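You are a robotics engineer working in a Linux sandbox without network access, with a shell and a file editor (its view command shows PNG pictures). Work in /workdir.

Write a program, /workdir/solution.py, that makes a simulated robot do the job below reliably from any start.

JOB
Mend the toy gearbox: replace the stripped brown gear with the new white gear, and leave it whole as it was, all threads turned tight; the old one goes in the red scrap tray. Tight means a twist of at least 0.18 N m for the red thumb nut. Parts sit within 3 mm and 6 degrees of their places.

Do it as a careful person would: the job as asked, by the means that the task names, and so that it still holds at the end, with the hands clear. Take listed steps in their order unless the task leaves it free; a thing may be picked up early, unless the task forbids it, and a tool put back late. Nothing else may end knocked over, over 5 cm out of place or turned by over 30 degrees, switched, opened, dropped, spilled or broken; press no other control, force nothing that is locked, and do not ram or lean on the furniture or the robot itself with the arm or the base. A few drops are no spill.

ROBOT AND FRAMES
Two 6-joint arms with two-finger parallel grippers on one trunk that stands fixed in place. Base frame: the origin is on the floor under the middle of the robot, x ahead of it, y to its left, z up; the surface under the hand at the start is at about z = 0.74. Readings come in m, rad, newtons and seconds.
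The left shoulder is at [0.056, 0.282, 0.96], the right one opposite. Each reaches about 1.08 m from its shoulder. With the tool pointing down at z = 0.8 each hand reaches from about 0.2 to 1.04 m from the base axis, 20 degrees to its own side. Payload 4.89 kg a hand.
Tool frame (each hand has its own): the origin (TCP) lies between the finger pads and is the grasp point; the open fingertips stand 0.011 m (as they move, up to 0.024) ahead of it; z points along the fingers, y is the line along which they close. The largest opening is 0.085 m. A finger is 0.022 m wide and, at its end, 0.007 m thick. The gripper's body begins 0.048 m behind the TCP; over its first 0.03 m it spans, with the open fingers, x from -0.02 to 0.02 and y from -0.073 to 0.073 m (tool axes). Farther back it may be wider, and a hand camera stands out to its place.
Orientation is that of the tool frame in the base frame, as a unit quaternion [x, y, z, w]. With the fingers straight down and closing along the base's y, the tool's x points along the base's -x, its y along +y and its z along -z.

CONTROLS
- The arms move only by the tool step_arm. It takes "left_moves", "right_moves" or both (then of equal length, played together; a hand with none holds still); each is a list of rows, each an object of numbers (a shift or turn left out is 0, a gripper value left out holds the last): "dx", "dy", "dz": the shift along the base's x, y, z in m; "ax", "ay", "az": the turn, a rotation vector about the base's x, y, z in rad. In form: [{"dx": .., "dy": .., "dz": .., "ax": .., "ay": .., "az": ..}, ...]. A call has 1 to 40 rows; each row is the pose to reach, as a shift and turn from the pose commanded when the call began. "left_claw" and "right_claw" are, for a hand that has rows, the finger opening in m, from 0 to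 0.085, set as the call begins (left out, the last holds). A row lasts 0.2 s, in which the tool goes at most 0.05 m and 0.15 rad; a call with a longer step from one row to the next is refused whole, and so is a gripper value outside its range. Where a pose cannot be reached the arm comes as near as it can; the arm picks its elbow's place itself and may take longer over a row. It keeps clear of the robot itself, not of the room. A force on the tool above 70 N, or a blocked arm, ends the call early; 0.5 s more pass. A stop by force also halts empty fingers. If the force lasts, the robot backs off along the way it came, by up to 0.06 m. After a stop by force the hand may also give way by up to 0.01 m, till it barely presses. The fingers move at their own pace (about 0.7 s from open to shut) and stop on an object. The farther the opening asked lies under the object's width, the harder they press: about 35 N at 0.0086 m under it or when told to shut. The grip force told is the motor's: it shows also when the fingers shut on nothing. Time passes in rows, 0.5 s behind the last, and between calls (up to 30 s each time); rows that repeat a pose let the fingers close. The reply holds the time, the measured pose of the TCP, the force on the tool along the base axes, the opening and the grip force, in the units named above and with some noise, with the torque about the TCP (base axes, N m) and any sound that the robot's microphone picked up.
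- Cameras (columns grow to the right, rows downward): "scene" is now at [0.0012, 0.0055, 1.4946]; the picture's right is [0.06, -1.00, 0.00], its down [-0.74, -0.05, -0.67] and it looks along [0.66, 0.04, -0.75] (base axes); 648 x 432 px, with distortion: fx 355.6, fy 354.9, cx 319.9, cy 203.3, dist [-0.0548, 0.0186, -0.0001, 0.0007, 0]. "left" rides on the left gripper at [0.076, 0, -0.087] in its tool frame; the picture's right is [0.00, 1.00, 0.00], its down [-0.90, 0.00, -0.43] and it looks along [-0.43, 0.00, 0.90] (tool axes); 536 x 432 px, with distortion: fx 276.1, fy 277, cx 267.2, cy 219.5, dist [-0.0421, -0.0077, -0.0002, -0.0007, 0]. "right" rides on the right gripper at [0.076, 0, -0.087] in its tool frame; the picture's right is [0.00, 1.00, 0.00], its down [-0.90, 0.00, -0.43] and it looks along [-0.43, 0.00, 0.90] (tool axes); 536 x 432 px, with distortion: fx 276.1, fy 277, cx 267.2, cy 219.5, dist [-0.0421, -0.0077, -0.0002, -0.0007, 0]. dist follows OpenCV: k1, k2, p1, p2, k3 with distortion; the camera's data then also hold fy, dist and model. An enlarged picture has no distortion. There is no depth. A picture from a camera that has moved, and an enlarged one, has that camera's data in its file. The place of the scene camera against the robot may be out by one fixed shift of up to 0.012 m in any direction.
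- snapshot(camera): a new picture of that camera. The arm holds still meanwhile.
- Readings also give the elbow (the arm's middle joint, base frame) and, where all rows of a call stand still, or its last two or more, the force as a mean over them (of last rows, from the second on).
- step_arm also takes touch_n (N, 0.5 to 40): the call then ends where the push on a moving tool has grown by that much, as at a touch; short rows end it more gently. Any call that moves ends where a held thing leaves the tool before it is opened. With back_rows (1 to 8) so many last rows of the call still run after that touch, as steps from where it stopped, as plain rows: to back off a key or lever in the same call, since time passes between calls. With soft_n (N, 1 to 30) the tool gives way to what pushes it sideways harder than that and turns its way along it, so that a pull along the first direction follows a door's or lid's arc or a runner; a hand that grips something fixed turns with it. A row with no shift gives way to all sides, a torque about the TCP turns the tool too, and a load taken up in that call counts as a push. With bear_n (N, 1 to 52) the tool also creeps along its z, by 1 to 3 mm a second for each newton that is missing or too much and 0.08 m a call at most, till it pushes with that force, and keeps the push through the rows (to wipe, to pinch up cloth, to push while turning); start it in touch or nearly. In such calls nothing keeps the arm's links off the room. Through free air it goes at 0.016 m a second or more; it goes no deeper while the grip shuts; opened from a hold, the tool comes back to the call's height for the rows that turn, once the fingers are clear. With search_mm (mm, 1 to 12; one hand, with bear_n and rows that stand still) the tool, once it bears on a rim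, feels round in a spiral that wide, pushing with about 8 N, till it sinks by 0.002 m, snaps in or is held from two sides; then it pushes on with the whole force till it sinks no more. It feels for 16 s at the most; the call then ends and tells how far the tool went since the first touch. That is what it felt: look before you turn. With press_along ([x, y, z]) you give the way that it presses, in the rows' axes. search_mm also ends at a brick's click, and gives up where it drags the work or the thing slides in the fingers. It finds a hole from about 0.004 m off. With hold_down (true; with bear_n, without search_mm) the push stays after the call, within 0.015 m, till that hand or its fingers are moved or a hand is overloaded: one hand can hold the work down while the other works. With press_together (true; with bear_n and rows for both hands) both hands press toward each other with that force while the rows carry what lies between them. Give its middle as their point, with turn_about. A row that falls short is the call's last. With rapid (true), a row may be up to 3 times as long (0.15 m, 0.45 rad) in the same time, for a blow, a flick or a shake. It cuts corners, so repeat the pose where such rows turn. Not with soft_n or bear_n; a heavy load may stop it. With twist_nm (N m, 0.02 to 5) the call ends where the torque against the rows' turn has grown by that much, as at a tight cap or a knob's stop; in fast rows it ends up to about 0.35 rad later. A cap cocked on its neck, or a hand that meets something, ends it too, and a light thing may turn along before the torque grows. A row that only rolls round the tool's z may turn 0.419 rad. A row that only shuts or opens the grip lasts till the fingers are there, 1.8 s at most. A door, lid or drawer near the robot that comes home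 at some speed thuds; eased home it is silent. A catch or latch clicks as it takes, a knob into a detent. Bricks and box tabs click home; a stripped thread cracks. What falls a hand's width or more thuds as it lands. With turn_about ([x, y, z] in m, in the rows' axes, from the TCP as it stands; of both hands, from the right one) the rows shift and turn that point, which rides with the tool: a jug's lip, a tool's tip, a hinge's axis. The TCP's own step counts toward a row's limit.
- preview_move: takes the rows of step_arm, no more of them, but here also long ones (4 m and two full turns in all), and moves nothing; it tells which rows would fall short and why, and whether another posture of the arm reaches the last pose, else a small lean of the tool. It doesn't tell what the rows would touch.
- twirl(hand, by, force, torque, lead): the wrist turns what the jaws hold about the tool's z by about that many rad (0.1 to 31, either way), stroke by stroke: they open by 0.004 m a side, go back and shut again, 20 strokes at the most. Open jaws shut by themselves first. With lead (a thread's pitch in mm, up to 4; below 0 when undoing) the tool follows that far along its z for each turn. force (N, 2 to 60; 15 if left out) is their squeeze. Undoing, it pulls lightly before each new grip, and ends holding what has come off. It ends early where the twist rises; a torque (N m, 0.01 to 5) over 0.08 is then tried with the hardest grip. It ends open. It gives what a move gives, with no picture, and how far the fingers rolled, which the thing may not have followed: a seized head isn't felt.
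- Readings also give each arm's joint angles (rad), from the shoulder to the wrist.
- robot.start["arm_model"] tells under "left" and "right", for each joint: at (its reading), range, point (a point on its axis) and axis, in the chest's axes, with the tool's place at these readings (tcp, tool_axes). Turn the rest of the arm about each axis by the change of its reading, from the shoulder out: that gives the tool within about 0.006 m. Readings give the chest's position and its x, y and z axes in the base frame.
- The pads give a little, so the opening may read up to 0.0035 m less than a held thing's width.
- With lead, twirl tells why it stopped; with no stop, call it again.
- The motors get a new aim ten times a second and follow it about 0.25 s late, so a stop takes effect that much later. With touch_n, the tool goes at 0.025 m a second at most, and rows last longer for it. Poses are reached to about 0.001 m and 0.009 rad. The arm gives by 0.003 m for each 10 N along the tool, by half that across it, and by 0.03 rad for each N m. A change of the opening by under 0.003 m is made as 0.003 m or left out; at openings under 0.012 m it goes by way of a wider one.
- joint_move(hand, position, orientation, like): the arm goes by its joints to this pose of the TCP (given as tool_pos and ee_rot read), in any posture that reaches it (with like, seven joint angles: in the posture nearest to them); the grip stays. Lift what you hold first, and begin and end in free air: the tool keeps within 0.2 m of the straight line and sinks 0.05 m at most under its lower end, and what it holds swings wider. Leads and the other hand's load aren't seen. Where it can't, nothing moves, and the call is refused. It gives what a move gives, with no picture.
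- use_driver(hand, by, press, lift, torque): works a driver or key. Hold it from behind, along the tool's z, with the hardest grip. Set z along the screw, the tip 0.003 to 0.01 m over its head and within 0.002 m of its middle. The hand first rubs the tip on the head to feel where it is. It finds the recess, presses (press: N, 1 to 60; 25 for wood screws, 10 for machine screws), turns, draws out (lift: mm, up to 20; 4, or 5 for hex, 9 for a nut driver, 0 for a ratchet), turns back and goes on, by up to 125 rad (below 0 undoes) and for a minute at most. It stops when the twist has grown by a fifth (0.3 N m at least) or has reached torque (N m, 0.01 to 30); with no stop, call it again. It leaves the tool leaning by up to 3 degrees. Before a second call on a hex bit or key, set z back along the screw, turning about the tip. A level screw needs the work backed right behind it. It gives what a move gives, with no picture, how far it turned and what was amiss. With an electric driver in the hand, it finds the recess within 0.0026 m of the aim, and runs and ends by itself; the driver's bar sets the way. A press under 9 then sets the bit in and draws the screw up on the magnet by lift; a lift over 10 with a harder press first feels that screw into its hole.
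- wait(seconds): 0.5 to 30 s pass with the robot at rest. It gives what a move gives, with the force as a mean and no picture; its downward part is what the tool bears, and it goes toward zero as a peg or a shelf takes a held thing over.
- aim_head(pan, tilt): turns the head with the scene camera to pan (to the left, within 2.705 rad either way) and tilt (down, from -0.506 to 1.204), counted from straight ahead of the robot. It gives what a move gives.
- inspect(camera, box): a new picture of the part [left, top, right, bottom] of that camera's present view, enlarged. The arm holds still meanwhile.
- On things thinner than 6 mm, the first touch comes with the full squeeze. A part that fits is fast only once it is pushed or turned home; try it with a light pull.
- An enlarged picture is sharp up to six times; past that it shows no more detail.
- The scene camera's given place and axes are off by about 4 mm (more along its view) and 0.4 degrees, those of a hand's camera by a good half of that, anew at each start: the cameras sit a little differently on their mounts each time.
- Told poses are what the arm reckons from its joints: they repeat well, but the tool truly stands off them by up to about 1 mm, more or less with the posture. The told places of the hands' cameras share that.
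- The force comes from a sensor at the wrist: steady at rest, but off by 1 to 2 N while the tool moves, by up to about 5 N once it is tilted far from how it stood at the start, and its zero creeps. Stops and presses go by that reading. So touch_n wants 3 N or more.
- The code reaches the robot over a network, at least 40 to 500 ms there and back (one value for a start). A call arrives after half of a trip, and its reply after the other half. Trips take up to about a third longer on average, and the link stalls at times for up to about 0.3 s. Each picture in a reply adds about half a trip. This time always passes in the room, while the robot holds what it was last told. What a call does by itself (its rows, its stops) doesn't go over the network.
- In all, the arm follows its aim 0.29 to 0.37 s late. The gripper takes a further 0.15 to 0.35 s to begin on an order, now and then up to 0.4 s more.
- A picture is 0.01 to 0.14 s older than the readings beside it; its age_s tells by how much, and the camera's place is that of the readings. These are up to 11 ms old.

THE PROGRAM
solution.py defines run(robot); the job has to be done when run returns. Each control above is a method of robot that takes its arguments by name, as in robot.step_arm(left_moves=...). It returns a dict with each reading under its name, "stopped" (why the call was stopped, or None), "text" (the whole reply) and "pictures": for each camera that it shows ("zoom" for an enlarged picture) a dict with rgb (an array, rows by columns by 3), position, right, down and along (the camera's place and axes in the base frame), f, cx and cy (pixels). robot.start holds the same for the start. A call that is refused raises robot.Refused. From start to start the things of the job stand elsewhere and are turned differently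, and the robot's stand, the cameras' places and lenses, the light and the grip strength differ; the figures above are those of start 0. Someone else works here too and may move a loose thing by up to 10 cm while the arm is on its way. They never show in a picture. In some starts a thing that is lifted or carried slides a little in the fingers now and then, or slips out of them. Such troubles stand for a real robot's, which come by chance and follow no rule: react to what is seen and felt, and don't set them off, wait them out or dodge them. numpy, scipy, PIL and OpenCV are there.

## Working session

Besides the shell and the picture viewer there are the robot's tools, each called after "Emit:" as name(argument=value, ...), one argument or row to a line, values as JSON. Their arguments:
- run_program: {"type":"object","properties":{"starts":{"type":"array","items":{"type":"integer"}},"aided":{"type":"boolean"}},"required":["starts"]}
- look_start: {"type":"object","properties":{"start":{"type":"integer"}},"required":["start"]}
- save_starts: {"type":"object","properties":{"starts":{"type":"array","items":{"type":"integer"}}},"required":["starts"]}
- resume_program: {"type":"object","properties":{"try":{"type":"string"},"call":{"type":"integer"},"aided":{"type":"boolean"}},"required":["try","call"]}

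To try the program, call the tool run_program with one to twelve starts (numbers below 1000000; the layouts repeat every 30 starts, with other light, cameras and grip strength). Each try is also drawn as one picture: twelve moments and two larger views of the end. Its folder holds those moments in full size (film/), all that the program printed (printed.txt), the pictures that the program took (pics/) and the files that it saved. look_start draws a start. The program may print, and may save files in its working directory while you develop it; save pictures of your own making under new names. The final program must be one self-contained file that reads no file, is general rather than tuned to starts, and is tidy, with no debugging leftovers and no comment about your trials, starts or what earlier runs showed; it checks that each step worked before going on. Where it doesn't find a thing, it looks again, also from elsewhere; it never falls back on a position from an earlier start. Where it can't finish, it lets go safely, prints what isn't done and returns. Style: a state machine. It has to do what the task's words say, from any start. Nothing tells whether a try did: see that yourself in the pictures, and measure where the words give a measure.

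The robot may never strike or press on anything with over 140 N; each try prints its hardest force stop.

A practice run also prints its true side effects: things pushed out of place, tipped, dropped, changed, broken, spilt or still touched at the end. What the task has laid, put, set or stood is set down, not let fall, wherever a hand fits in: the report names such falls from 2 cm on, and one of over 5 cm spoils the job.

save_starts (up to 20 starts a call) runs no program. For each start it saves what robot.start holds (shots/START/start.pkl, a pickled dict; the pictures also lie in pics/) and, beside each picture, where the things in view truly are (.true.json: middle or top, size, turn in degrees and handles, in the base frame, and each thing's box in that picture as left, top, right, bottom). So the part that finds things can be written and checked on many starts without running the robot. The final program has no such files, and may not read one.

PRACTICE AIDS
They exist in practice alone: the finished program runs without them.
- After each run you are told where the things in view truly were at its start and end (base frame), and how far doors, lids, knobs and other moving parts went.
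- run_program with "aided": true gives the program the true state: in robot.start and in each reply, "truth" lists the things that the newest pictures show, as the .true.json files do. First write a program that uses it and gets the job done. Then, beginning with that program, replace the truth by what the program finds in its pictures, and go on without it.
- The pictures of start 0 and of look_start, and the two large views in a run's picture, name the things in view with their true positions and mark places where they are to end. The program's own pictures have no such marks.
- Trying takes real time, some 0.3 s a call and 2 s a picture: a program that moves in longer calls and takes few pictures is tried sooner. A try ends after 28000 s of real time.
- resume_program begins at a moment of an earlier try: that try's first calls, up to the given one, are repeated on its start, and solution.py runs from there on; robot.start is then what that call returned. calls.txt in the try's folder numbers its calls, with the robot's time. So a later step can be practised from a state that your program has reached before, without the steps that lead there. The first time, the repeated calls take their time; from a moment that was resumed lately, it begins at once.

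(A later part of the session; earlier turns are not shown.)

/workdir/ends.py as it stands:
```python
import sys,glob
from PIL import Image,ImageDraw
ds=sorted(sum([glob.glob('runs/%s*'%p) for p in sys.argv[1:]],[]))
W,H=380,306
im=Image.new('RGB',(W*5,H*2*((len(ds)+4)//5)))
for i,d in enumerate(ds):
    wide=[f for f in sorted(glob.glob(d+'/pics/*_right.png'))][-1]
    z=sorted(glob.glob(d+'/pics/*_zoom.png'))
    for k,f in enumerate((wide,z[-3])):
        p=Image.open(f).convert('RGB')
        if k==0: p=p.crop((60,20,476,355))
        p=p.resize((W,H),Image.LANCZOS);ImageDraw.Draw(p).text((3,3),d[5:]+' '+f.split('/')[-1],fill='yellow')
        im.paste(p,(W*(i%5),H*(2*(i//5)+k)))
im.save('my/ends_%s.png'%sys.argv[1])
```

```bash
cd /workdir && md5sum solution.py final_v3.py && python3 ends.py 052 && ls runs | tail -5
```

```text
4f9260ebd370d9159c66d064b8a2f9c7  solution.py
4f9260ebd370d9159c66d064b8a2f9c7  final_v3.py
052_start185
052_start186
052_start187
052_start188
052_start189
```

View /workdir/my/ends_052.png

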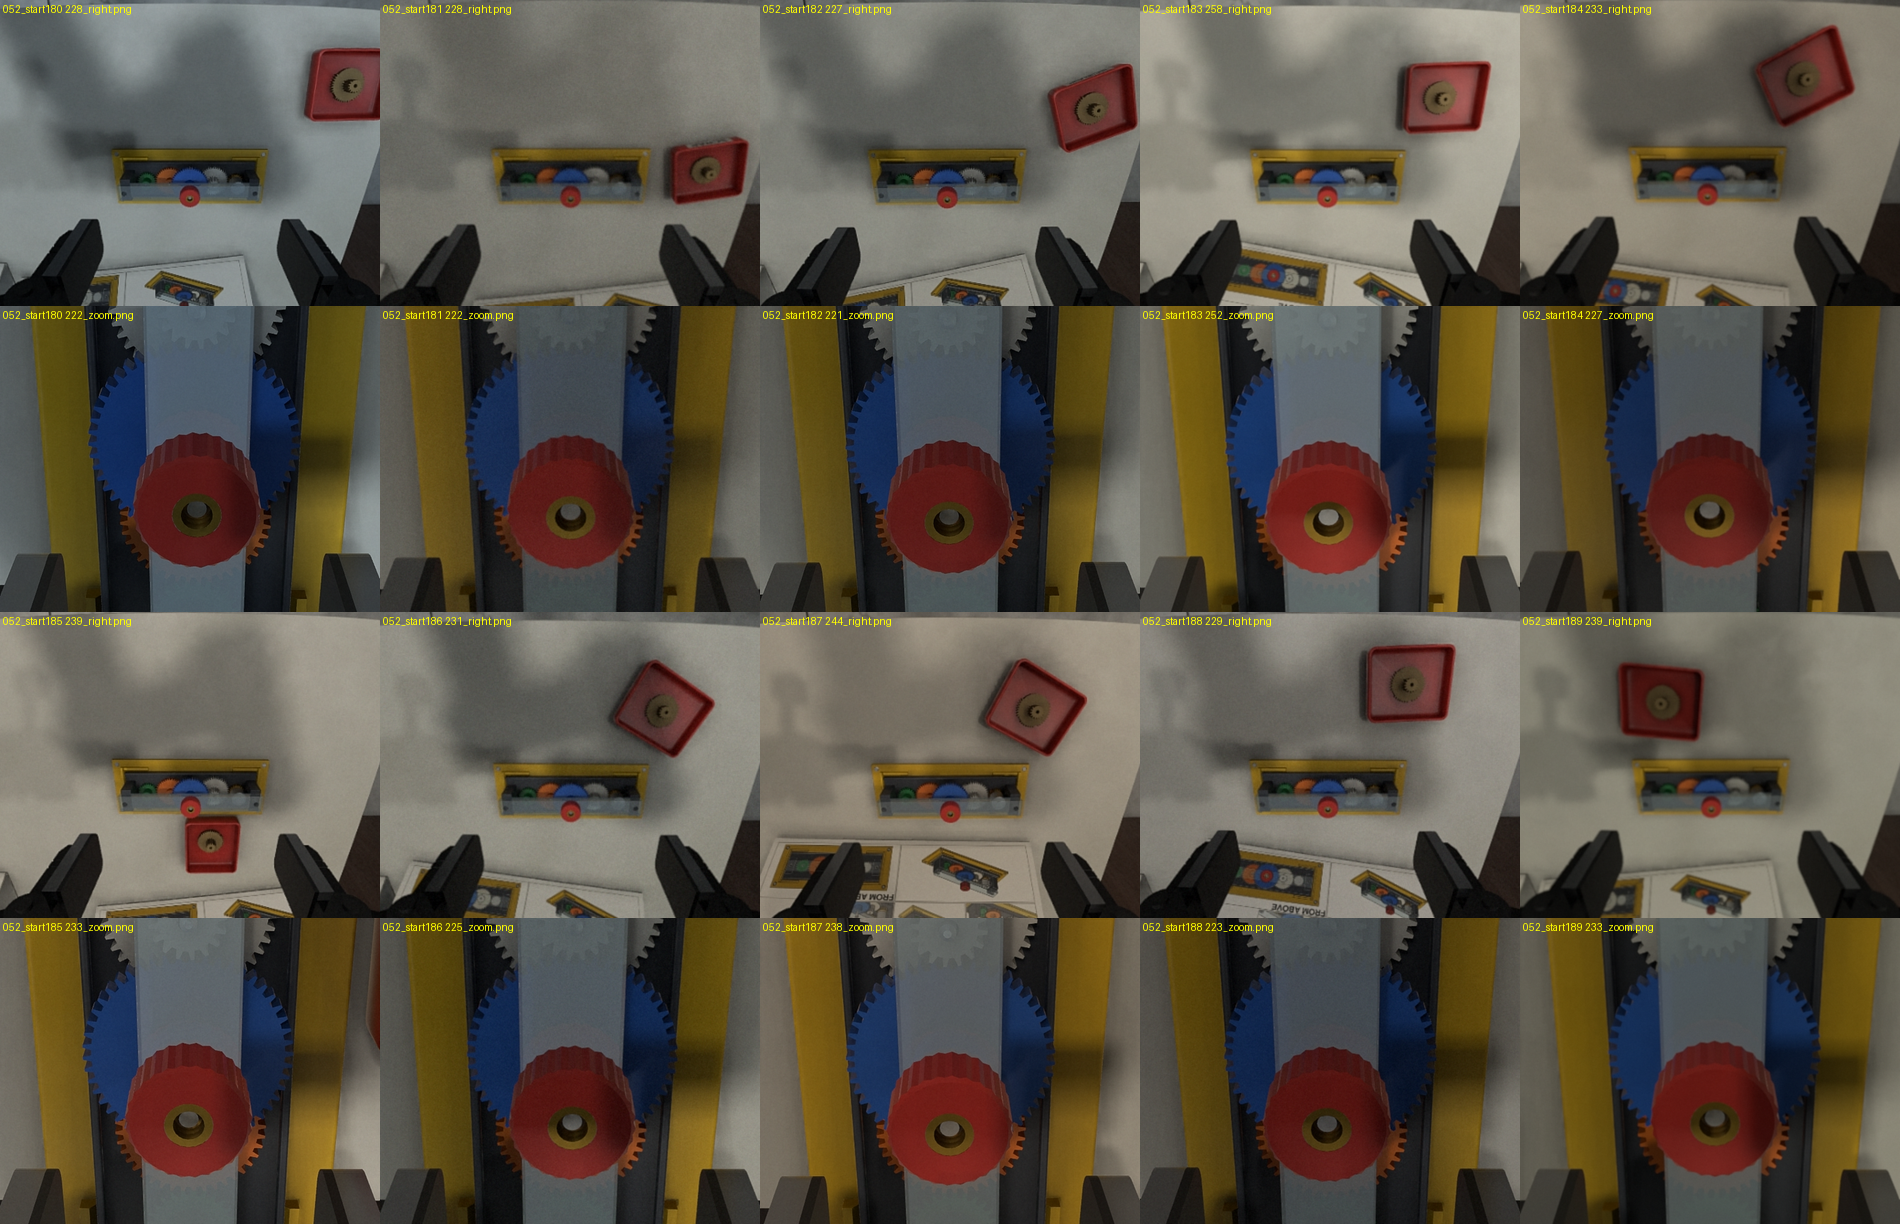

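Emit:
run_program(
  starts=[190,191,192,193,194,195,196,197,198,199],
)

```text
start 190: the program ran to its end; ended at 753 s after 208 calls; force stops 0; side effects: none; picture: runs/053_start190/film.png
truly, at the start (base frame, m): gearbox case middle [0.772, -0.13, 0.776], turned -90.0 degrees; new white gear middle [0.635, -0.228, 0.751], turned -58.0 degrees; orange gear middle [0.772, -0.159, 0.759], turned -90.0 degrees; green gear middle [0.772, -0.192, 0.762], turned -90.0 degrees; blue gear middle [0.772, -0.13, 0.768], turned -90.0 degrees; clear bridge middle [0.772, -0.13, 0.791], turned -90.0 degrees; red thumb nut middle [0.772, -0.13, 0.803], turned -90.0 degrees; stripped brown gear middle [0.772, -0.097, 0.763], turned -90.0 degrees; scrap tray top [0.629, -0.013, 0.744], turned -98.0 degrees; red lamp lens middle [0.637, -0.505, 0.747], turned -90.0 degrees; green power button middle [0.637, -0.56, 0.752], turned -90.0 degrees; circuit board middle [0.752, -0.495, 0.748], turned 0.0 degrees; red scrap tray middle [0.629, -0.013, 0.752], turned -98.0 degrees; handset case middle [0.647, -0.68, 0.748], turned -90.0 degrees
truly, at the end (base frame, m): gearbox case middle [0.772, -0.13, 0.776], turned -90.0 degrees; new white gear middle [0.772, -0.097, 0.763], turned -58.0 degrees; orange gear middle [0.772, -0.159, 0.759], turned -89.0 degrees; green gear middle [0.773, -0.192, 0.762], turned -89.0 degrees; blue gear middle [0.772, -0.13, 0.768], turned -90.0 degrees; clear bridge middle [0.772, -0.13, 0.791], turned -90.0 degrees; red thumb nut middle [0.772, -0.13, 0.803], turned 74.0 degrees; stripped brown gear middle [0.629, -0.013, 0.755], turned -90.0 degrees; scrap tray top [0.629, -0.013, 0.744], turned -98.0 degrees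; red scrap tray middle [0.629, -0.013, 0.752], turned -98.0 degrees; gearbox leaflet middle [1.029, -0.129, 0.873], turned -85.0 degrees; circuit board middle [0.752, -0.495, 0.748], turned 0.0 degrees
The red thumb nut is laid aside.
The clear bridge is laid aside.
The blue gear is laid aside.
The stripped brown gear is in the scrap tray.
The new white gear is mounted.
The blue gear is mounted.
The clear bridge is mounted.
The red thumb nut is mounted.
The stripped brown gear is in the scrap tray.
The gearbox is mended.

start 191: the program ran to its end; ended at 752 s after 215 calls; force stops 0; side effects: none; picture: runs/053_start191/film.png
truly, at the start (base frame, m): gearbox case middle [0.872, -0.13, 0.776], turned -90.0 degrees; new white gear middle [0.962, -0.178, 0.751], turned 9.0 degrees; orange gear middle [0.872, -0.158, 0.759], turned -90.0 degrees; green gear middle [0.872, -0.191, 0.762], turned -90.0 degrees; blue gear middle [0.872, -0.13, 0.768], turned -90.0 degrees; clear bridge middle [0.872, -0.13, 0.791], turned -90.0 degrees; red thumb nut middle [0.872, -0.13, 0.803], turned -90.0 degrees; stripped brown gear middle [0.872, -0.096, 0.763], turned -90.0 degrees; scrap tray top [0.77, 0.069, 0.744], turned -81.0 degrees; red scrap tray middle [0.77, 0.069, 0.752], turned -81.0 degrees; circuit board middle [0.852, -0.495, 0.748], turned 0.0 degrees
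truly, at the end (base frame, m): gearbox case middle [0.872, -0.129, 0.776], turned -90.0 degrees; new white gear middle [0.872, -0.096, 0.763], turned -95.0 degrees; orange gear middle [0.872, -0.158, 0.759], turned -90.0 degrees; green gear middle [0.872, -0.191, 0.762], turned -90.0 degrees; blue gear middle [0.872, -0.129, 0.768], turned -89.0 degrees; clear bridge middle [0.872, -0.129, 0.791], turned -90.0 degrees; red thumb nut middle [0.872, -0.129, 0.803], turned 84.0 degrees; stripped brown gear middle [0.769, 0.07, 0.755], turned -89.0 degrees; scrap tray top [0.77, 0.069, 0.744], turned -81.0 degrees; red scrap tray middle [0.77, 0.069, 0.752], turned -81.0 degrees; gearbox leaflet middle [1.111, -0.225, 0.873], turned -88.0 degrees; circuit board middle [0.852, -0.495, 0.748], turned 0.0 degrees
Trying again: stopped in row 30 (right hand): the held thing left the tool; the commanded pose is now the measured one.
The red thumb nut is laid aside.
The clear bridge is laid aside.
The blue gear is laid aside.
The stripped brown gear is in the scrap tray.
Trying again: the new white gear is not mounted yet.
The new white gear is mounted.
The blue gear is mounted.
The clear bridge is mounted.
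The red thumb nut is mounted.
The stripped brown gear is in the scrap tray.
The gearbox is mended.

start 192: the program ran to its end; ended at 725 s after 198 calls; force stops 0; side effects: none; picture: runs/053_start192/film.png
truly, at the start (base frame, m): gearbox case middle [0.672, -0.13, 0.776], turned -90.0 degrees; new white gear middle [0.775, -0.195, 0.751], turned -62.0 degrees; orange gear middle [0.672, -0.159, 0.759], turned -90.0 degrees; green gear middle [0.672, -0.192, 0.762], turned -90.0 degrees; blue gear middle [0.672, -0.13, 0.768], turned -90.0 degrees; clear bridge middle [0.672, -0.13, 0.791], turned -90.0 degrees; red thumb nut middle [0.672, -0.13, 0.803], turned -90.0 degrees; stripped brown gear middle [0.672, -0.097, 0.763], turned -90.0 degrees; scrap tray top [0.643, 0.054, 0.744], turned -94.0 degrees; red lamp lens middle [0.537, -0.505, 0.747], turned -90.0 degrees; circuit board middle [0.652, -0.495, 0.748], turned 0.0 degrees; red scrap tray middle [0.643, 0.054, 0.752], turned -94.0 degrees; green power button middle [0.537, -0.56, 0.752], turned -90.0 degrees
truly, at the end (base frame, m): gearbox case middle [0.671, -0.13, 0.776], turned -90.0 degrees; new white gear middle [0.671, -0.096, 0.763], turned -152.0 degrees; orange gear middle [0.671, -0.158, 0.759], turned -90.0 degrees; green gear middle [0.672, -0.191, 0.762], turned -90.0 degrees; blue gear middle [0.671, -0.129, 0.768], turned -89.0 degrees; clear bridge middle [0.671, -0.13, 0.791], turned -90.0 degrees; red thumb nut middle [0.671, -0.13, 0.803], turned 70.0 degrees; stripped brown gear middle [0.643, 0.056, 0.755], turned -90.0 degrees; scrap tray top [0.643, 0.054, 0.744], turned -94.0 degrees; red scrap tray middle [0.643, 0.054, 0.752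], turned -94.0 degrees; gearbox leaflet middle [0.951, -0.135, 0.873], turned -97.0 degrees; circuit board middle [0.652, -0.495, 0.748], turned 0.0 degrees
The red thumb nut is laid aside.
The clear bridge is laid aside.
The blue gear is laid aside.
The stripped brown gear is in the scrap tray.
The new white gear is mounted.
The blue gear is mounted.
The clear bridge is mounted.
The red thumb nut is mounted.
The stripped brown gear is in the scrap tray.
The gearbox is mended.

start 193: the program ran to its end; ended at 719 s after 198 calls; force stops 0; side effects: none; picture: runs/053_start193/film.png
truly, at the start (base frame, m): gearbox case middle [0.772, -0.13, 0.776], turned -90.0 degrees; new white gear middle [0.693, -0.073, 0.751], turned 100.0 degrees; orange gear middle [0.772, -0.158, 0.759], turned -90.0 degrees; green gear middle [0.772, -0.191, 0.762], turned -90.0 degrees; blue gear middle [0.772, -0.13, 0.768], turned -90.0 degrees; clear bridge middle [0.772, -0.13, 0.791], turned -90.0 degrees; red thumb nut middle [0.772, -0.13, 0.803], turned -90.0 degrees; stripped brown gear middle [0.772, -0.096, 0.763], turned -90.0 degrees; scrap tray top [0.684, 0.058, 0.744], turned -84.0 degrees; red scrap tray middle [0.684, 0.058, 0.752], turned -84.0 degrees; red lamp lens middle [0.637, -0.505, 0.747], turned -90.0 degrees; green power button middle [0.637, -0.56, 0.752], turned -90.0 degrees; circuit board middle [0.752, -0.495, 0.748], turned 0.0 degrees
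truly, at the end (base frame, m): gearbox case middle [0.772, -0.13, 0.776], turned -90.0 degrees; new white gear middle [0.772, -0.096, 0.763], turned 102.0 degrees; orange gear middle [0.773, -0.158, 0.759], turned -89.0 degrees; green gear middle [0.773, -0.191, 0.762], turned -89.0 degrees; blue gear middle [0.772, -0.13, 0.768], turned -89.0 degrees; clear bridge middle [0.772, -0.129, 0.791], turned -90.0 degrees; red thumb nut middle [0.772, -0.13, 0.803], turned 75.0 degrees; stripped brown gear middle [0.684, 0.059, 0.755], turned -90.0 degrees; scrap tray top [0.684, 0.058, 0.744], turned -84.0 degrees; red scrap tray middle [0.684, 0.058, 0.752], turned -84.0 degrees; gearbox leaflet middle [0.999, -0.17, 0.873], turned -92.0 degrees; circuit board middle [0.752, -0.495, 0.748], turned 0.0 degrees
The red thumb nut is laid aside.
The clear bridge is laid aside.
The blue gear is laid aside.
The stripped brown gear is in the scrap tray.
The new white gear is mounted.
The blue gear is mounted.
The clear bridge is mounted.
The red thumb nut is mounted.
The stripped brown gear is in the scrap tray.
The gearbox is mended.

start 194: the program ran to its end; ended at 798 s after 224 calls; force stops 0; side effects: none; picture: runs/053_start194/film.png
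truly, at the start (base frame, m): gearbox case middle [0.722, -0.13, 0.776], turned -90.0 degrees; new white gear middle [0.829, 0.028, 0.751], turned -180.0 degrees; orange gear middle [0.722, -0.159, 0.759], turned -90.0 degrees; green gear middle [0.722, -0.192, 0.762], turned -90.0 degrees; blue gear middle [0.722, -0.13, 0.768], turned -90.0 degrees; clear bridge middle [0.722, -0.13, 0.791], turned -90.0 degrees; red thumb nut middle [0.722, -0.13, 0.803], turned -90.0 degrees; stripped brown gear middle [0.722, -0.097, 0.763], turned -90.0 degrees; scrap tray top [0.655, 0.043, 0.744], turned -66.0 degrees; red scrap tray middle [0.655, 0.043, 0.752], turned -66.0 degrees; red lamp lens middle [0.587, -0.505, 0.747], turned -90.0 degrees; green power button middle [0.587, -0.56, 0.752], turned -90.0 degrees; circuit board middle [0.702, -0.495, 0.748], turned 0.0 degrees; handset case middle [0.597, -0.68, 0.748], turned -90.0 degrees
truly, at the end (base frame, m): gearbox case middle [0.722, -0.13, 0.776], turned -90.0 degrees; new white gear middle [0.722, -0.096, 0.763], turned 90.0 degrees; orange gear middle [0.722, -0.158, 0.759], turned -89.0 degrees; green gear middle [0.723, -0.191, 0.762], turned -89.0 degrees; blue gear middle [0.722, -0.13, 0.768], turned -61.0 degrees; clear bridge middle [0.722, -0.129, 0.791], turned -90.0 degrees; red thumb nut middle [0.722, -0.13, 0.803], turned 75.0 degrees; stripped brown gear middle [0.655, 0.043, 0.755], turned -90.0 degrees; scrap tray top [0.655, 0.043, 0.744], turned -66.0 degrees; red scrap tray middle [0.655, 0.043, 0.752], turned -66.0 degrees; gearbox leaflet middle [1.009, -0.198, 0.873], turned -99.0 degrees; circuit board middle [0.702, -0.495, 0.748], turned 0.0 degrees
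The red thumb nut is laid aside.
The clear bridge is laid aside.
The blue gear is laid aside.
The stripped brown gear is in the scrap tray.
The new white gear is mounted.
Trying again: stopped in row 13 (right hand): the held thing left the tool; the commanded pose is now the measured one.
The blue gear is mounted.
The clear bridge is mounted.
The red thumb nut is mounted.
The stripped brown gear is in the scrap tray.
The gearbox is mended.

start 195: the program ran to its end; ended at 780 s after 199 calls; force stops 0; side effects: none; picture: runs/053_start195/film.png
truly, at the start (base frame, m): gearbox case middle [0.672, -0.08, 0.776], turned -90.0 degrees; new white gear middle [0.559, -0.302, 0.751], turned -16.0 degrees; orange gear middle [0.672, -0.108, 0.759], turned -90.0 degrees; green gear middle [0.672, -0.141, 0.762], turned -90.0 degrees; blue gear middle [0.672, -0.08, 0.768], turned -90.0 degrees; clear bridge middle [0.672, -0.08, 0.791], turned -90.0 degrees; red thumb nut middle [0.672, -0.08, 0.803], turned -90.0 degrees; stripped brown gear middle [0.672, -0.046, 0.763], turned -90.0 degrees; scrap tray top [0.569, 0.11, 0.744], turned -103.0 degrees; red lamp lens middle [0.537, -0.455, 0.747], turned -90.0 degrees; red scrap tray middle [0.569, 0.11, 0.752], turned -103.0 degrees; circuit board middle [0.652, -0.445, 0.748], turned 0.0 degrees; green power button middle [0.537, -0.51, 0.752], turned -90.0 degrees; handset case middle [0.547, -0.63, 0.748], turned -90.0 degrees
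truly, at the end (base frame, m): gearbox case middle [0.672, -0.079, 0.776], turned -90.0 degrees; new white gear middle [0.672, -0.046, 0.763], turned -17.0 degrees; orange gear middle [0.672, -0.108, 0.759], turned -90.0 degrees; green gear middle [0.672, -0.141, 0.762], turned -90.0 degrees; blue gear middle [0.672, -0.079, 0.768], turned -90.0 degrees; clear bridge middle [0.672, -0.08, 0.791], turned -90.0 degrees; red thumb nut middle [0.672, -0.079, 0.803], turned 74.0 degrees; stripped brown gear middle [0.569, 0.111, 0.755], turned -90.0 degrees; scrap tray top [0.569, 0.11, 0.744], turned -103.0 degrees; red scrap tray middle [0.569, 0.11, 0.752], turned -103.0 degrees; gearbox leaflet middle [0.952, -0.149, 0.873], turned -95.0 degrees; circuit board middle [0.652, -0.445, 0.748], turned 0.0 degrees
The red thumb nut is laid aside.
The clear bridge is laid aside.
The blue gear is laid aside.
The stripped brown gear is in the scrap tray.
The new white gear is mounted.
The blue gear is mounted.
The clear bridge is mounted.
The red thumb nut is mounted.
The stripped brown gear is in the scrap tray.
The gearbox is mended.

start 196: the program ran to its end; ended at 754 s after 205 calls; force stops 0; side effects: none; picture: runs/053_start196/film.png
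truly, at the start (base frame, m): gearbox case middle [0.672, -0.13, 0.776], turned -90.0 degrees; new white gear middle [0.654, -0.302, 0.751], turned 176.0 degrees; orange gear middle [0.672, -0.159, 0.759], turned -90.0 degrees; green gear middle [0.672, -0.192, 0.762], turned -90.0 degrees; blue gear middle [0.672, -0.13, 0.768], turned -90.0 degrees; clear bridge middle [0.672, -0.13, 0.791], turned -90.0 degrees; red thumb nut middle [0.672, -0.13, 0.803], turned -90.0 degrees; stripped brown gear middle [0.672, -0.097, 0.763], turned -90.0 degrees; scrap tray top [0.69, 0.076, 0.744], turned -84.0 degrees; red lamp lens middle [0.537, -0.505, 0.747], turned -90.0 degrees; red scrap tray middle [0.69, 0.076, 0.752], turned -84.0 degrees; circuit board middle [0.652, -0.495, 0.748], turned 0.0 degrees; green power button middle [0.537, -0.56, 0.752], turned -90.0 degrees
truly, at the end (base frame, m): gearbox case middle [0.672, -0.13, 0.776], turned -90.0 degrees; new white gear middle [0.672, -0.097, 0.763], turned 177.0 degrees; orange gear middle [0.672, -0.159, 0.759], turned -90.0 degrees; green gear middle [0.672, -0.191, 0.762], turned -90.0 degrees; blue gear middle [0.672, -0.13, 0.768], turned -69.0 degrees; clear bridge middle [0.672, -0.13, 0.791], turned -90.0 degrees; red thumb nut middle [0.672, -0.13, 0.803], turned 77.0 degrees; stripped brown gear middle [0.689, 0.077, 0.755], turned -90.0 degrees; scrap tray top [0.69, 0.077, 0.744], turned -84.0 degrees; red scrap tray middle [0.69, 0.077, 0.752], turned -84.0 degrees; gearbox leaflet middle [0.936, -0.152, 0.873], turned -80.0 degrees; circuit board middle [0.652, -0.495, 0.748], turned 0.0 degrees
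The red thumb nut is laid aside.
The clear bridge is laid aside.
Trying again: stopped in row 16 (right hand): the held thing left the tool; the commanded pose is now the measured one.
The blue gear is laid aside.
The stripped brown gear is in the scrap tray.
The new white gear is mounted.
The blue gear is mounted.
The clear bridge is mounted.
The red thumb nut is mounted.
The stripped brown gear is in the scrap tray.
The gearbox is mended.

start 197: the program ran to its end; ended at 728 s after 218 calls; force stops 0; side effects: none; picture: runs/053_start197/film.png
truly, at the start (base frame, m): gearbox case middle [0.822, -0.08, 0.776], turned -90.0 degrees; new white gear middle [0.796, -0.262, 0.751], turned 102.0 degrees; orange gear middle [0.822, -0.108, 0.759], turned -90.0 degrees; green gear middle [0.822, -0.141, 0.762], turned -90.0 degrees; blue gear middle [0.822, -0.08, 0.768], turned -90.0 degrees; clear bridge middle [0.822, -0.08, 0.791], turned -90.0 degrees; red thumb nut middle [0.822, -0.08, 0.803], turned -90.0 degrees; stripped brown gear middle [0.822, -0.046, 0.763], turned -90.0 degrees; scrap tray top [0.711, 0.058, 0.744], turned -90.0 degrees; red scrap tray middle [0.711, 0.058, 0.752], turned -90.0 degrees; red lamp lens middle [0.687, -0.455, 0.747], turned -90.0 degrees; green power button middle [0.687, -0.51, 0.752], turned -90.0 degrees; circuit board middle [0.802, -0.445, 0.748], turned 0.0 degrees; handset case middle [0.697, -0.63, 0.748], turned -90.0 degrees
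truly, at the end (base frame, m): gearbox case middle [0.822, -0.079, 0.776], turned -90.0 degrees; new white gear middle [0.822, -0.046, 0.763], turned 103.0 degrees; orange gear middle [0.822, -0.108, 0.759], turned -89.0 degrees; green gear middle [0.823, -0.141, 0.762], turned -90.0 degrees; blue gear middle [0.822, -0.079, 0.768], turned -90.0 degrees; clear bridge middle [0.822, -0.079, 0.791], turned -90.0 degrees; red thumb nut middle [0.822, -0.079, 0.803], turned 118.0 degrees; stripped brown gear middle [0.712, 0.06, 0.755], turned -90.0 degrees; scrap tray top [0.711, 0.058, 0.744], turned -90.0 degrees; red scrap tray middle [0.711, 0.058, 0.752], turned -90.0 degrees; gearbox leaflet middle [1.106, -0.097, 0.873], turned -87.0 degrees; circuit board middle [0.802, -0.445, 0.748], turned 0.0 degrees
Trying again: stopped in row 40 (right hand): the held thing left the tool; the commanded pose is now the measured one.
The red thumb nut is laid aside.
The clear bridge is laid aside.
The blue gear is laid aside.
The stripped brown gear is in the scrap tray.
The new white gear is mounted.
The blue gear is mounted.
The clear bridge is mounted.
Trying again: the fingers missed the red thumb nut.
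The red thumb nut is mounted.
The stripped brown gear is in the scrap tray.
The gearbox is mended.

start 198: the program ran to its end; ended at 697 s after 198 calls; force stops 0; side effects: none; picture: runs/053_start198/film.png
truly, at the start (base frame, m): gearbox case middle [0.772, -0.08, 0.776], turned -90.0 degrees; new white gear middle [0.699, -0.263, 0.751], turned 97.0 degrees; orange gear middle [0.772, -0.108, 0.759], turned -90.0 degrees; green gear middle [0.772, -0.141, 0.762], turned -90.0 degrees; blue gear middle [0.772, -0.08, 0.768], turned -90.0 degrees; clear bridge middle [0.772, -0.08, 0.791], turned -90.0 degrees; red thumb nut middle [0.772, -0.08, 0.803], turned -90.0 degrees; stripped brown gear middle [0.772, -0.046, 0.763], turned -90.0 degrees; scrap tray top [0.657, -0.004, 0.744], turned 61.0 degrees; red lamp lens middle [0.637, -0.455, 0.747], turned -90.0 degrees; green power button middle [0.637, -0.51, 0.752], turned -90.0 degrees; red scrap tray middle [0.657, -0.004, 0.752], turned 61.0 degrees; circuit board middle [0.752, -0.445, 0.748], turned 0.0 degrees; handset case middle [0.647, -0.63, 0.748], turned -90.0 degrees
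truly, at the end (base frame, m): gearbox case middle [0.772, -0.08, 0.776], turned -90.0 degrees; new white gear middle [0.772, -0.047, 0.763], turned 98.0 degrees; orange gear middle [0.772, -0.109, 0.759], turned -89.0 degrees; green gear middle [0.773, -0.142, 0.762], turned -89.0 degrees; blue gear middle [0.772, -0.08, 0.768], turned -95.0 degrees; clear bridge middle [0.772, -0.08, 0.791], turned -90.0 degrees; red thumb nut middle [0.772, -0.08, 0.803], turned 70.0 degrees; stripped brown gear middle [0.657, -0.004, 0.755], turned -90.0 degrees; scrap tray top [0.657, -0.004, 0.744], turned 61.0 degrees; red scrap tray middle [0.657, -0.004, 0.752], turned 61.0 degrees; gearbox leaflet middle [0.97, -0.075, 0.873], turned -74.0 degrees; circuit board middle [0.752, -0.445, 0.748], turned 0.0 degrees
The red thumb nut is laid aside.
The clear bridge is laid aside.
The blue gear is laid aside.
The stripped brown gear is in the scrap tray.
The new white gear is mounted.
The blue gear is mounted.
The clear bridge is mounted.
The red thumb nut is mounted.
The stripped brown gear is in the scrap tray.
The gearbox is mended.

start 199: the program ran to its end; ended at 1233 s after 330 calls; force stops 0; side effects: none; picture: runs/053_start199/film.png
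truly, at the start (base frame, m): gearbox case middle [0.872, -0.03, 0.776], turned -90.0 degrees; new white gear middle [0.713, -0.047, 0.751], turned -150.0 degrees; orange gear middle [0.872, -0.059, 0.759], turned -90.0 degrees; green gear middle [0.872, -0.092, 0.762], turned -90.0 degrees; blue gear middle [0.872, -0.03, 0.768], turned -90.0 degrees; clear bridge middle [0.872, -0.03, 0.791], turned -90.0 degrees; red thumb nut middle [0.872, -0.03, 0.803], turned -90.0 degrees; stripped brown gear middle [0.872, 0.003, 0.763], turned -90.0 degrees; scrap tray top [0.782, 0.174, 0.744], turned -78.0 degrees; red scrap tray middle [0.782, 0.174, 0.752], turned -78.0 degrees; red lamp lens middle [0.737, -0.405, 0.747], turned -90.0 degrees; green power button middle [0.737, -0.46, 0.752], turned -90.0 degrees
truly, at the end (base frame, m): gearbox case middle [0.872, -0.03, 0.776], turned -90.0 degrees; new white gear middle [0.872, 0.003, 0.763], turned -151.0 degrees; orange gear middle [0.872, -0.059, 0.759], turned -89.0 degrees; green gear middle [0.872, -0.092, 0.762], turned -89.0 degrees; blue gear middle [0.872, -0.031, 0.768], turned -89.0 degrees; clear bridge middle [0.872, -0.031, 0.791], turned -89.0 degrees; red thumb nut middle [0.872, -0.03, 0.803], turned -5.0 degrees; stripped brown gear middle [0.781, 0.174, 0.755], turned 40.0 degrees; scrap tray top [0.782, 0.174, 0.744], turned -78.0 degrees; red scrap tray middle [0.782, 0.174, 0.752], turned -78.0 degrees; gearbox leaflet middle [1.195, -0.004, 0.873], turned -84.0 degrees; circuit board middle [0.852, -0.395, 0.748], turned 0.0 degrees
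Trying again: stopped in row 33 (right hand): the held thing left the tool; the commanded pose is now the measured one.
The red thumb nut is laid aside.
Trying again: stopped in row 7 (right hand): the held thing left the tool; the commanded pose is now the measured one.
The clear bridge is laid aside.
The blue gear is laid aside.
The stripped brown gear is in the scrap tray.
The new white gear is mounted.
The blue gear is mounted.
The clear bridge is mounted.
Trying again: the nut does not get tight.
Trying again: the red thumb nut is not mounted yet.
Trying again: the red thumb nut is not mounted yet.
Trying again: the red thumb nut is not mounted yet.
The red thumb nut is mounted.
The stripped brown gear is in the scrap tray.
The gearbox is mended.
```

```bash
cd /workdir && grep -n "twirl" runs/053_start199/calls.txt | cut -c1-260; echo; tail -150 runs/053_start199/calls.txt | cut -c1-200 | head -150
```

```text
36:36 83.0 s twirl
38:38 115.1 s twirl
40:40 147.1 s twirl
42:42 178.3 s twirl
44:44 209.2 s twirl
46:46 240.4 s twirl
48:48 271.6 s twirl
206:206 657.5 s twirl
208:208 689.0 s twirl
210:210 720.1 s twirl
212:212 751.3 s twirl
309:309 1045.6 s twirl
311:311 1076.3 s twirl
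313:313 1107.4 s twirl
315:315 1138.7 s twirl
317:317 1169.7 s twirl
319:319 1200.6 s twirl
321:321 1215.5 s twirl

181 582.8 s step_arm
182 583.1 s inspect
183 588.1 s step_arm
184 588.4 s inspect
185 590.1 s step_arm
186 593.6 s step_arm
187 595.3 s step_arm
188 597.3 s step_arm
189 598.6 s step_arm
190 598.9 s inspect
191 601.0 s step_arm
192 601.4 s inspect
193 603.9 s step_arm
194 604.3 s inspect
195 606.7 s step_arm
196 609.9 s step_arm
197 612.3 s step_arm
198 614.9 s step_arm
199 615.2 s inspect
200 620.6 s step_arm
201 621.0 s inspect
202 622.8 s step_arm
203 624.7 s step_arm
204 626.2 s step_arm
205 627.6 s step_arm
206 657.5 s twirl
207 658.8 s step_arm
208 689.0 s twirl
209 690.3 s step_arm
210 720.1 s twirl
211 721.3 s step_arm
212 751.3 s twirl
213 752.5 s step_arm
214 754.6 s step_arm
215 756.6 s step_arm
216 757.0 s inspect
217 761.9 s step_arm
218 762.2 s snapshot
219 767.9 s step_arm
220 768.2 s inspect
221 773.7 s step_arm
222 774.0 s inspect
223 779.4 s step_arm
224 779.7 s inspect
225 784.1 s step_arm
226 786.7 s step_arm
227 789.3 s step_arm
228 791.7 s wait
229 793.0 s step_arm
230 795.3 s wait
231 797.2 s step_arm
232 803.0 s step_arm
233 807.3 s step_arm
234 809.0 s step_arm
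235 811.0 s step_arm
236 817.5 s step_arm
237 817.9 s snapshot
238 823.6 s step_arm
239 824.0 s inspect
240 829.5 s step_arm
241 829.9 s inspect
242 835.3 s step_arm
243 835.6 s inspect
244 839.5 s step_arm
245 842.5 s step_arm
246 842.9 s inspect
247 847.8 s step_arm
248 848.2 s snapshot
249 853.8 s step_arm
250 854.1 s inspect
251 859.5 s step_arm
252 859.9 s inspect
253 865.4 s step_arm
254 865.8 s inspect
255 870.9 s step_arm
256 874.2 s step_arm
257 876.7 s step_arm
258 879.4 s step_arm
259 887.1 s step_arm
260 891.0 s step_arm
261 892.6 s step_arm
262 894.7 s step_arm
263 902.6 s step_arm
264 902.9 s snapshot
265 908.5 s step_arm
266 909.0 s inspect
267 914.4 s step_arm
268 914.8 s inspect
269 920.2 s step_arm
270 920.6 s inspect
271 924.6 s step_arm
272 927.2 s step_arm
273 927.6 s inspect
274 932.5 s step_arm
275 932.9 s snapshot
276 938.5 s step_arm
277 938.8 s inspect
278 944.2 s step_arm
279 944.6 s inspect
280 950.0 s step_arm
281 950.4 s inspect
282 955.9 s step_arm
283 959.3 s step_arm
284 961.7 s step_arm
285 964.4 s step_arm
286 972.4 s step_arm
287 976.5 s step_arm
288 978.3 s step_arm
289 980.4 s step_arm
290 984.8 s step_arm
291 985.2 s inspect
292 986.7 s step_arm
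293 987.0 s inspect
294 989.3 s step_arm
295 991.6 s step_arm
296 991.9 s inspect
297 994.4 s step_arm
298 994.7 s inspect
299 997.2 s step_arm
300 1000.4 s step_arm
301 1002.1 s step_arm
302 1004.7 s step_arm
303 1005.0 s inspect
304 1010.5 s step_arm
305 1010.9 s inspect
306 1012.6 s step_arm
307 1014.9 s step_arm
308 1016.5 s step_arm
309 1045.6 s twirl
310 1046.9 s step_arm
311 1076.3 s twirl
312 1077.6 s step_arm
313 1107.4 s twirl
314 1108.7 s step_arm
315 1138.7 s twirl
316 1139.9 s step_arm
317 1169.7 s twirl
318 1170.9 s step_arm
319 1200.6 s twirl
320 1201.8 s step_arm
321 1215.5 s twirl
322 1216.8 s step_arm
323 1219.1 s step_arm
324 1219.4 s inspect
325 1225.8 s step_arm
326 1226.2 s inspect
327 1228.9 s step_arm
328 1229.2 s inspect
329 1232.6 s step_arm
330 1232.9 s snapshot
```

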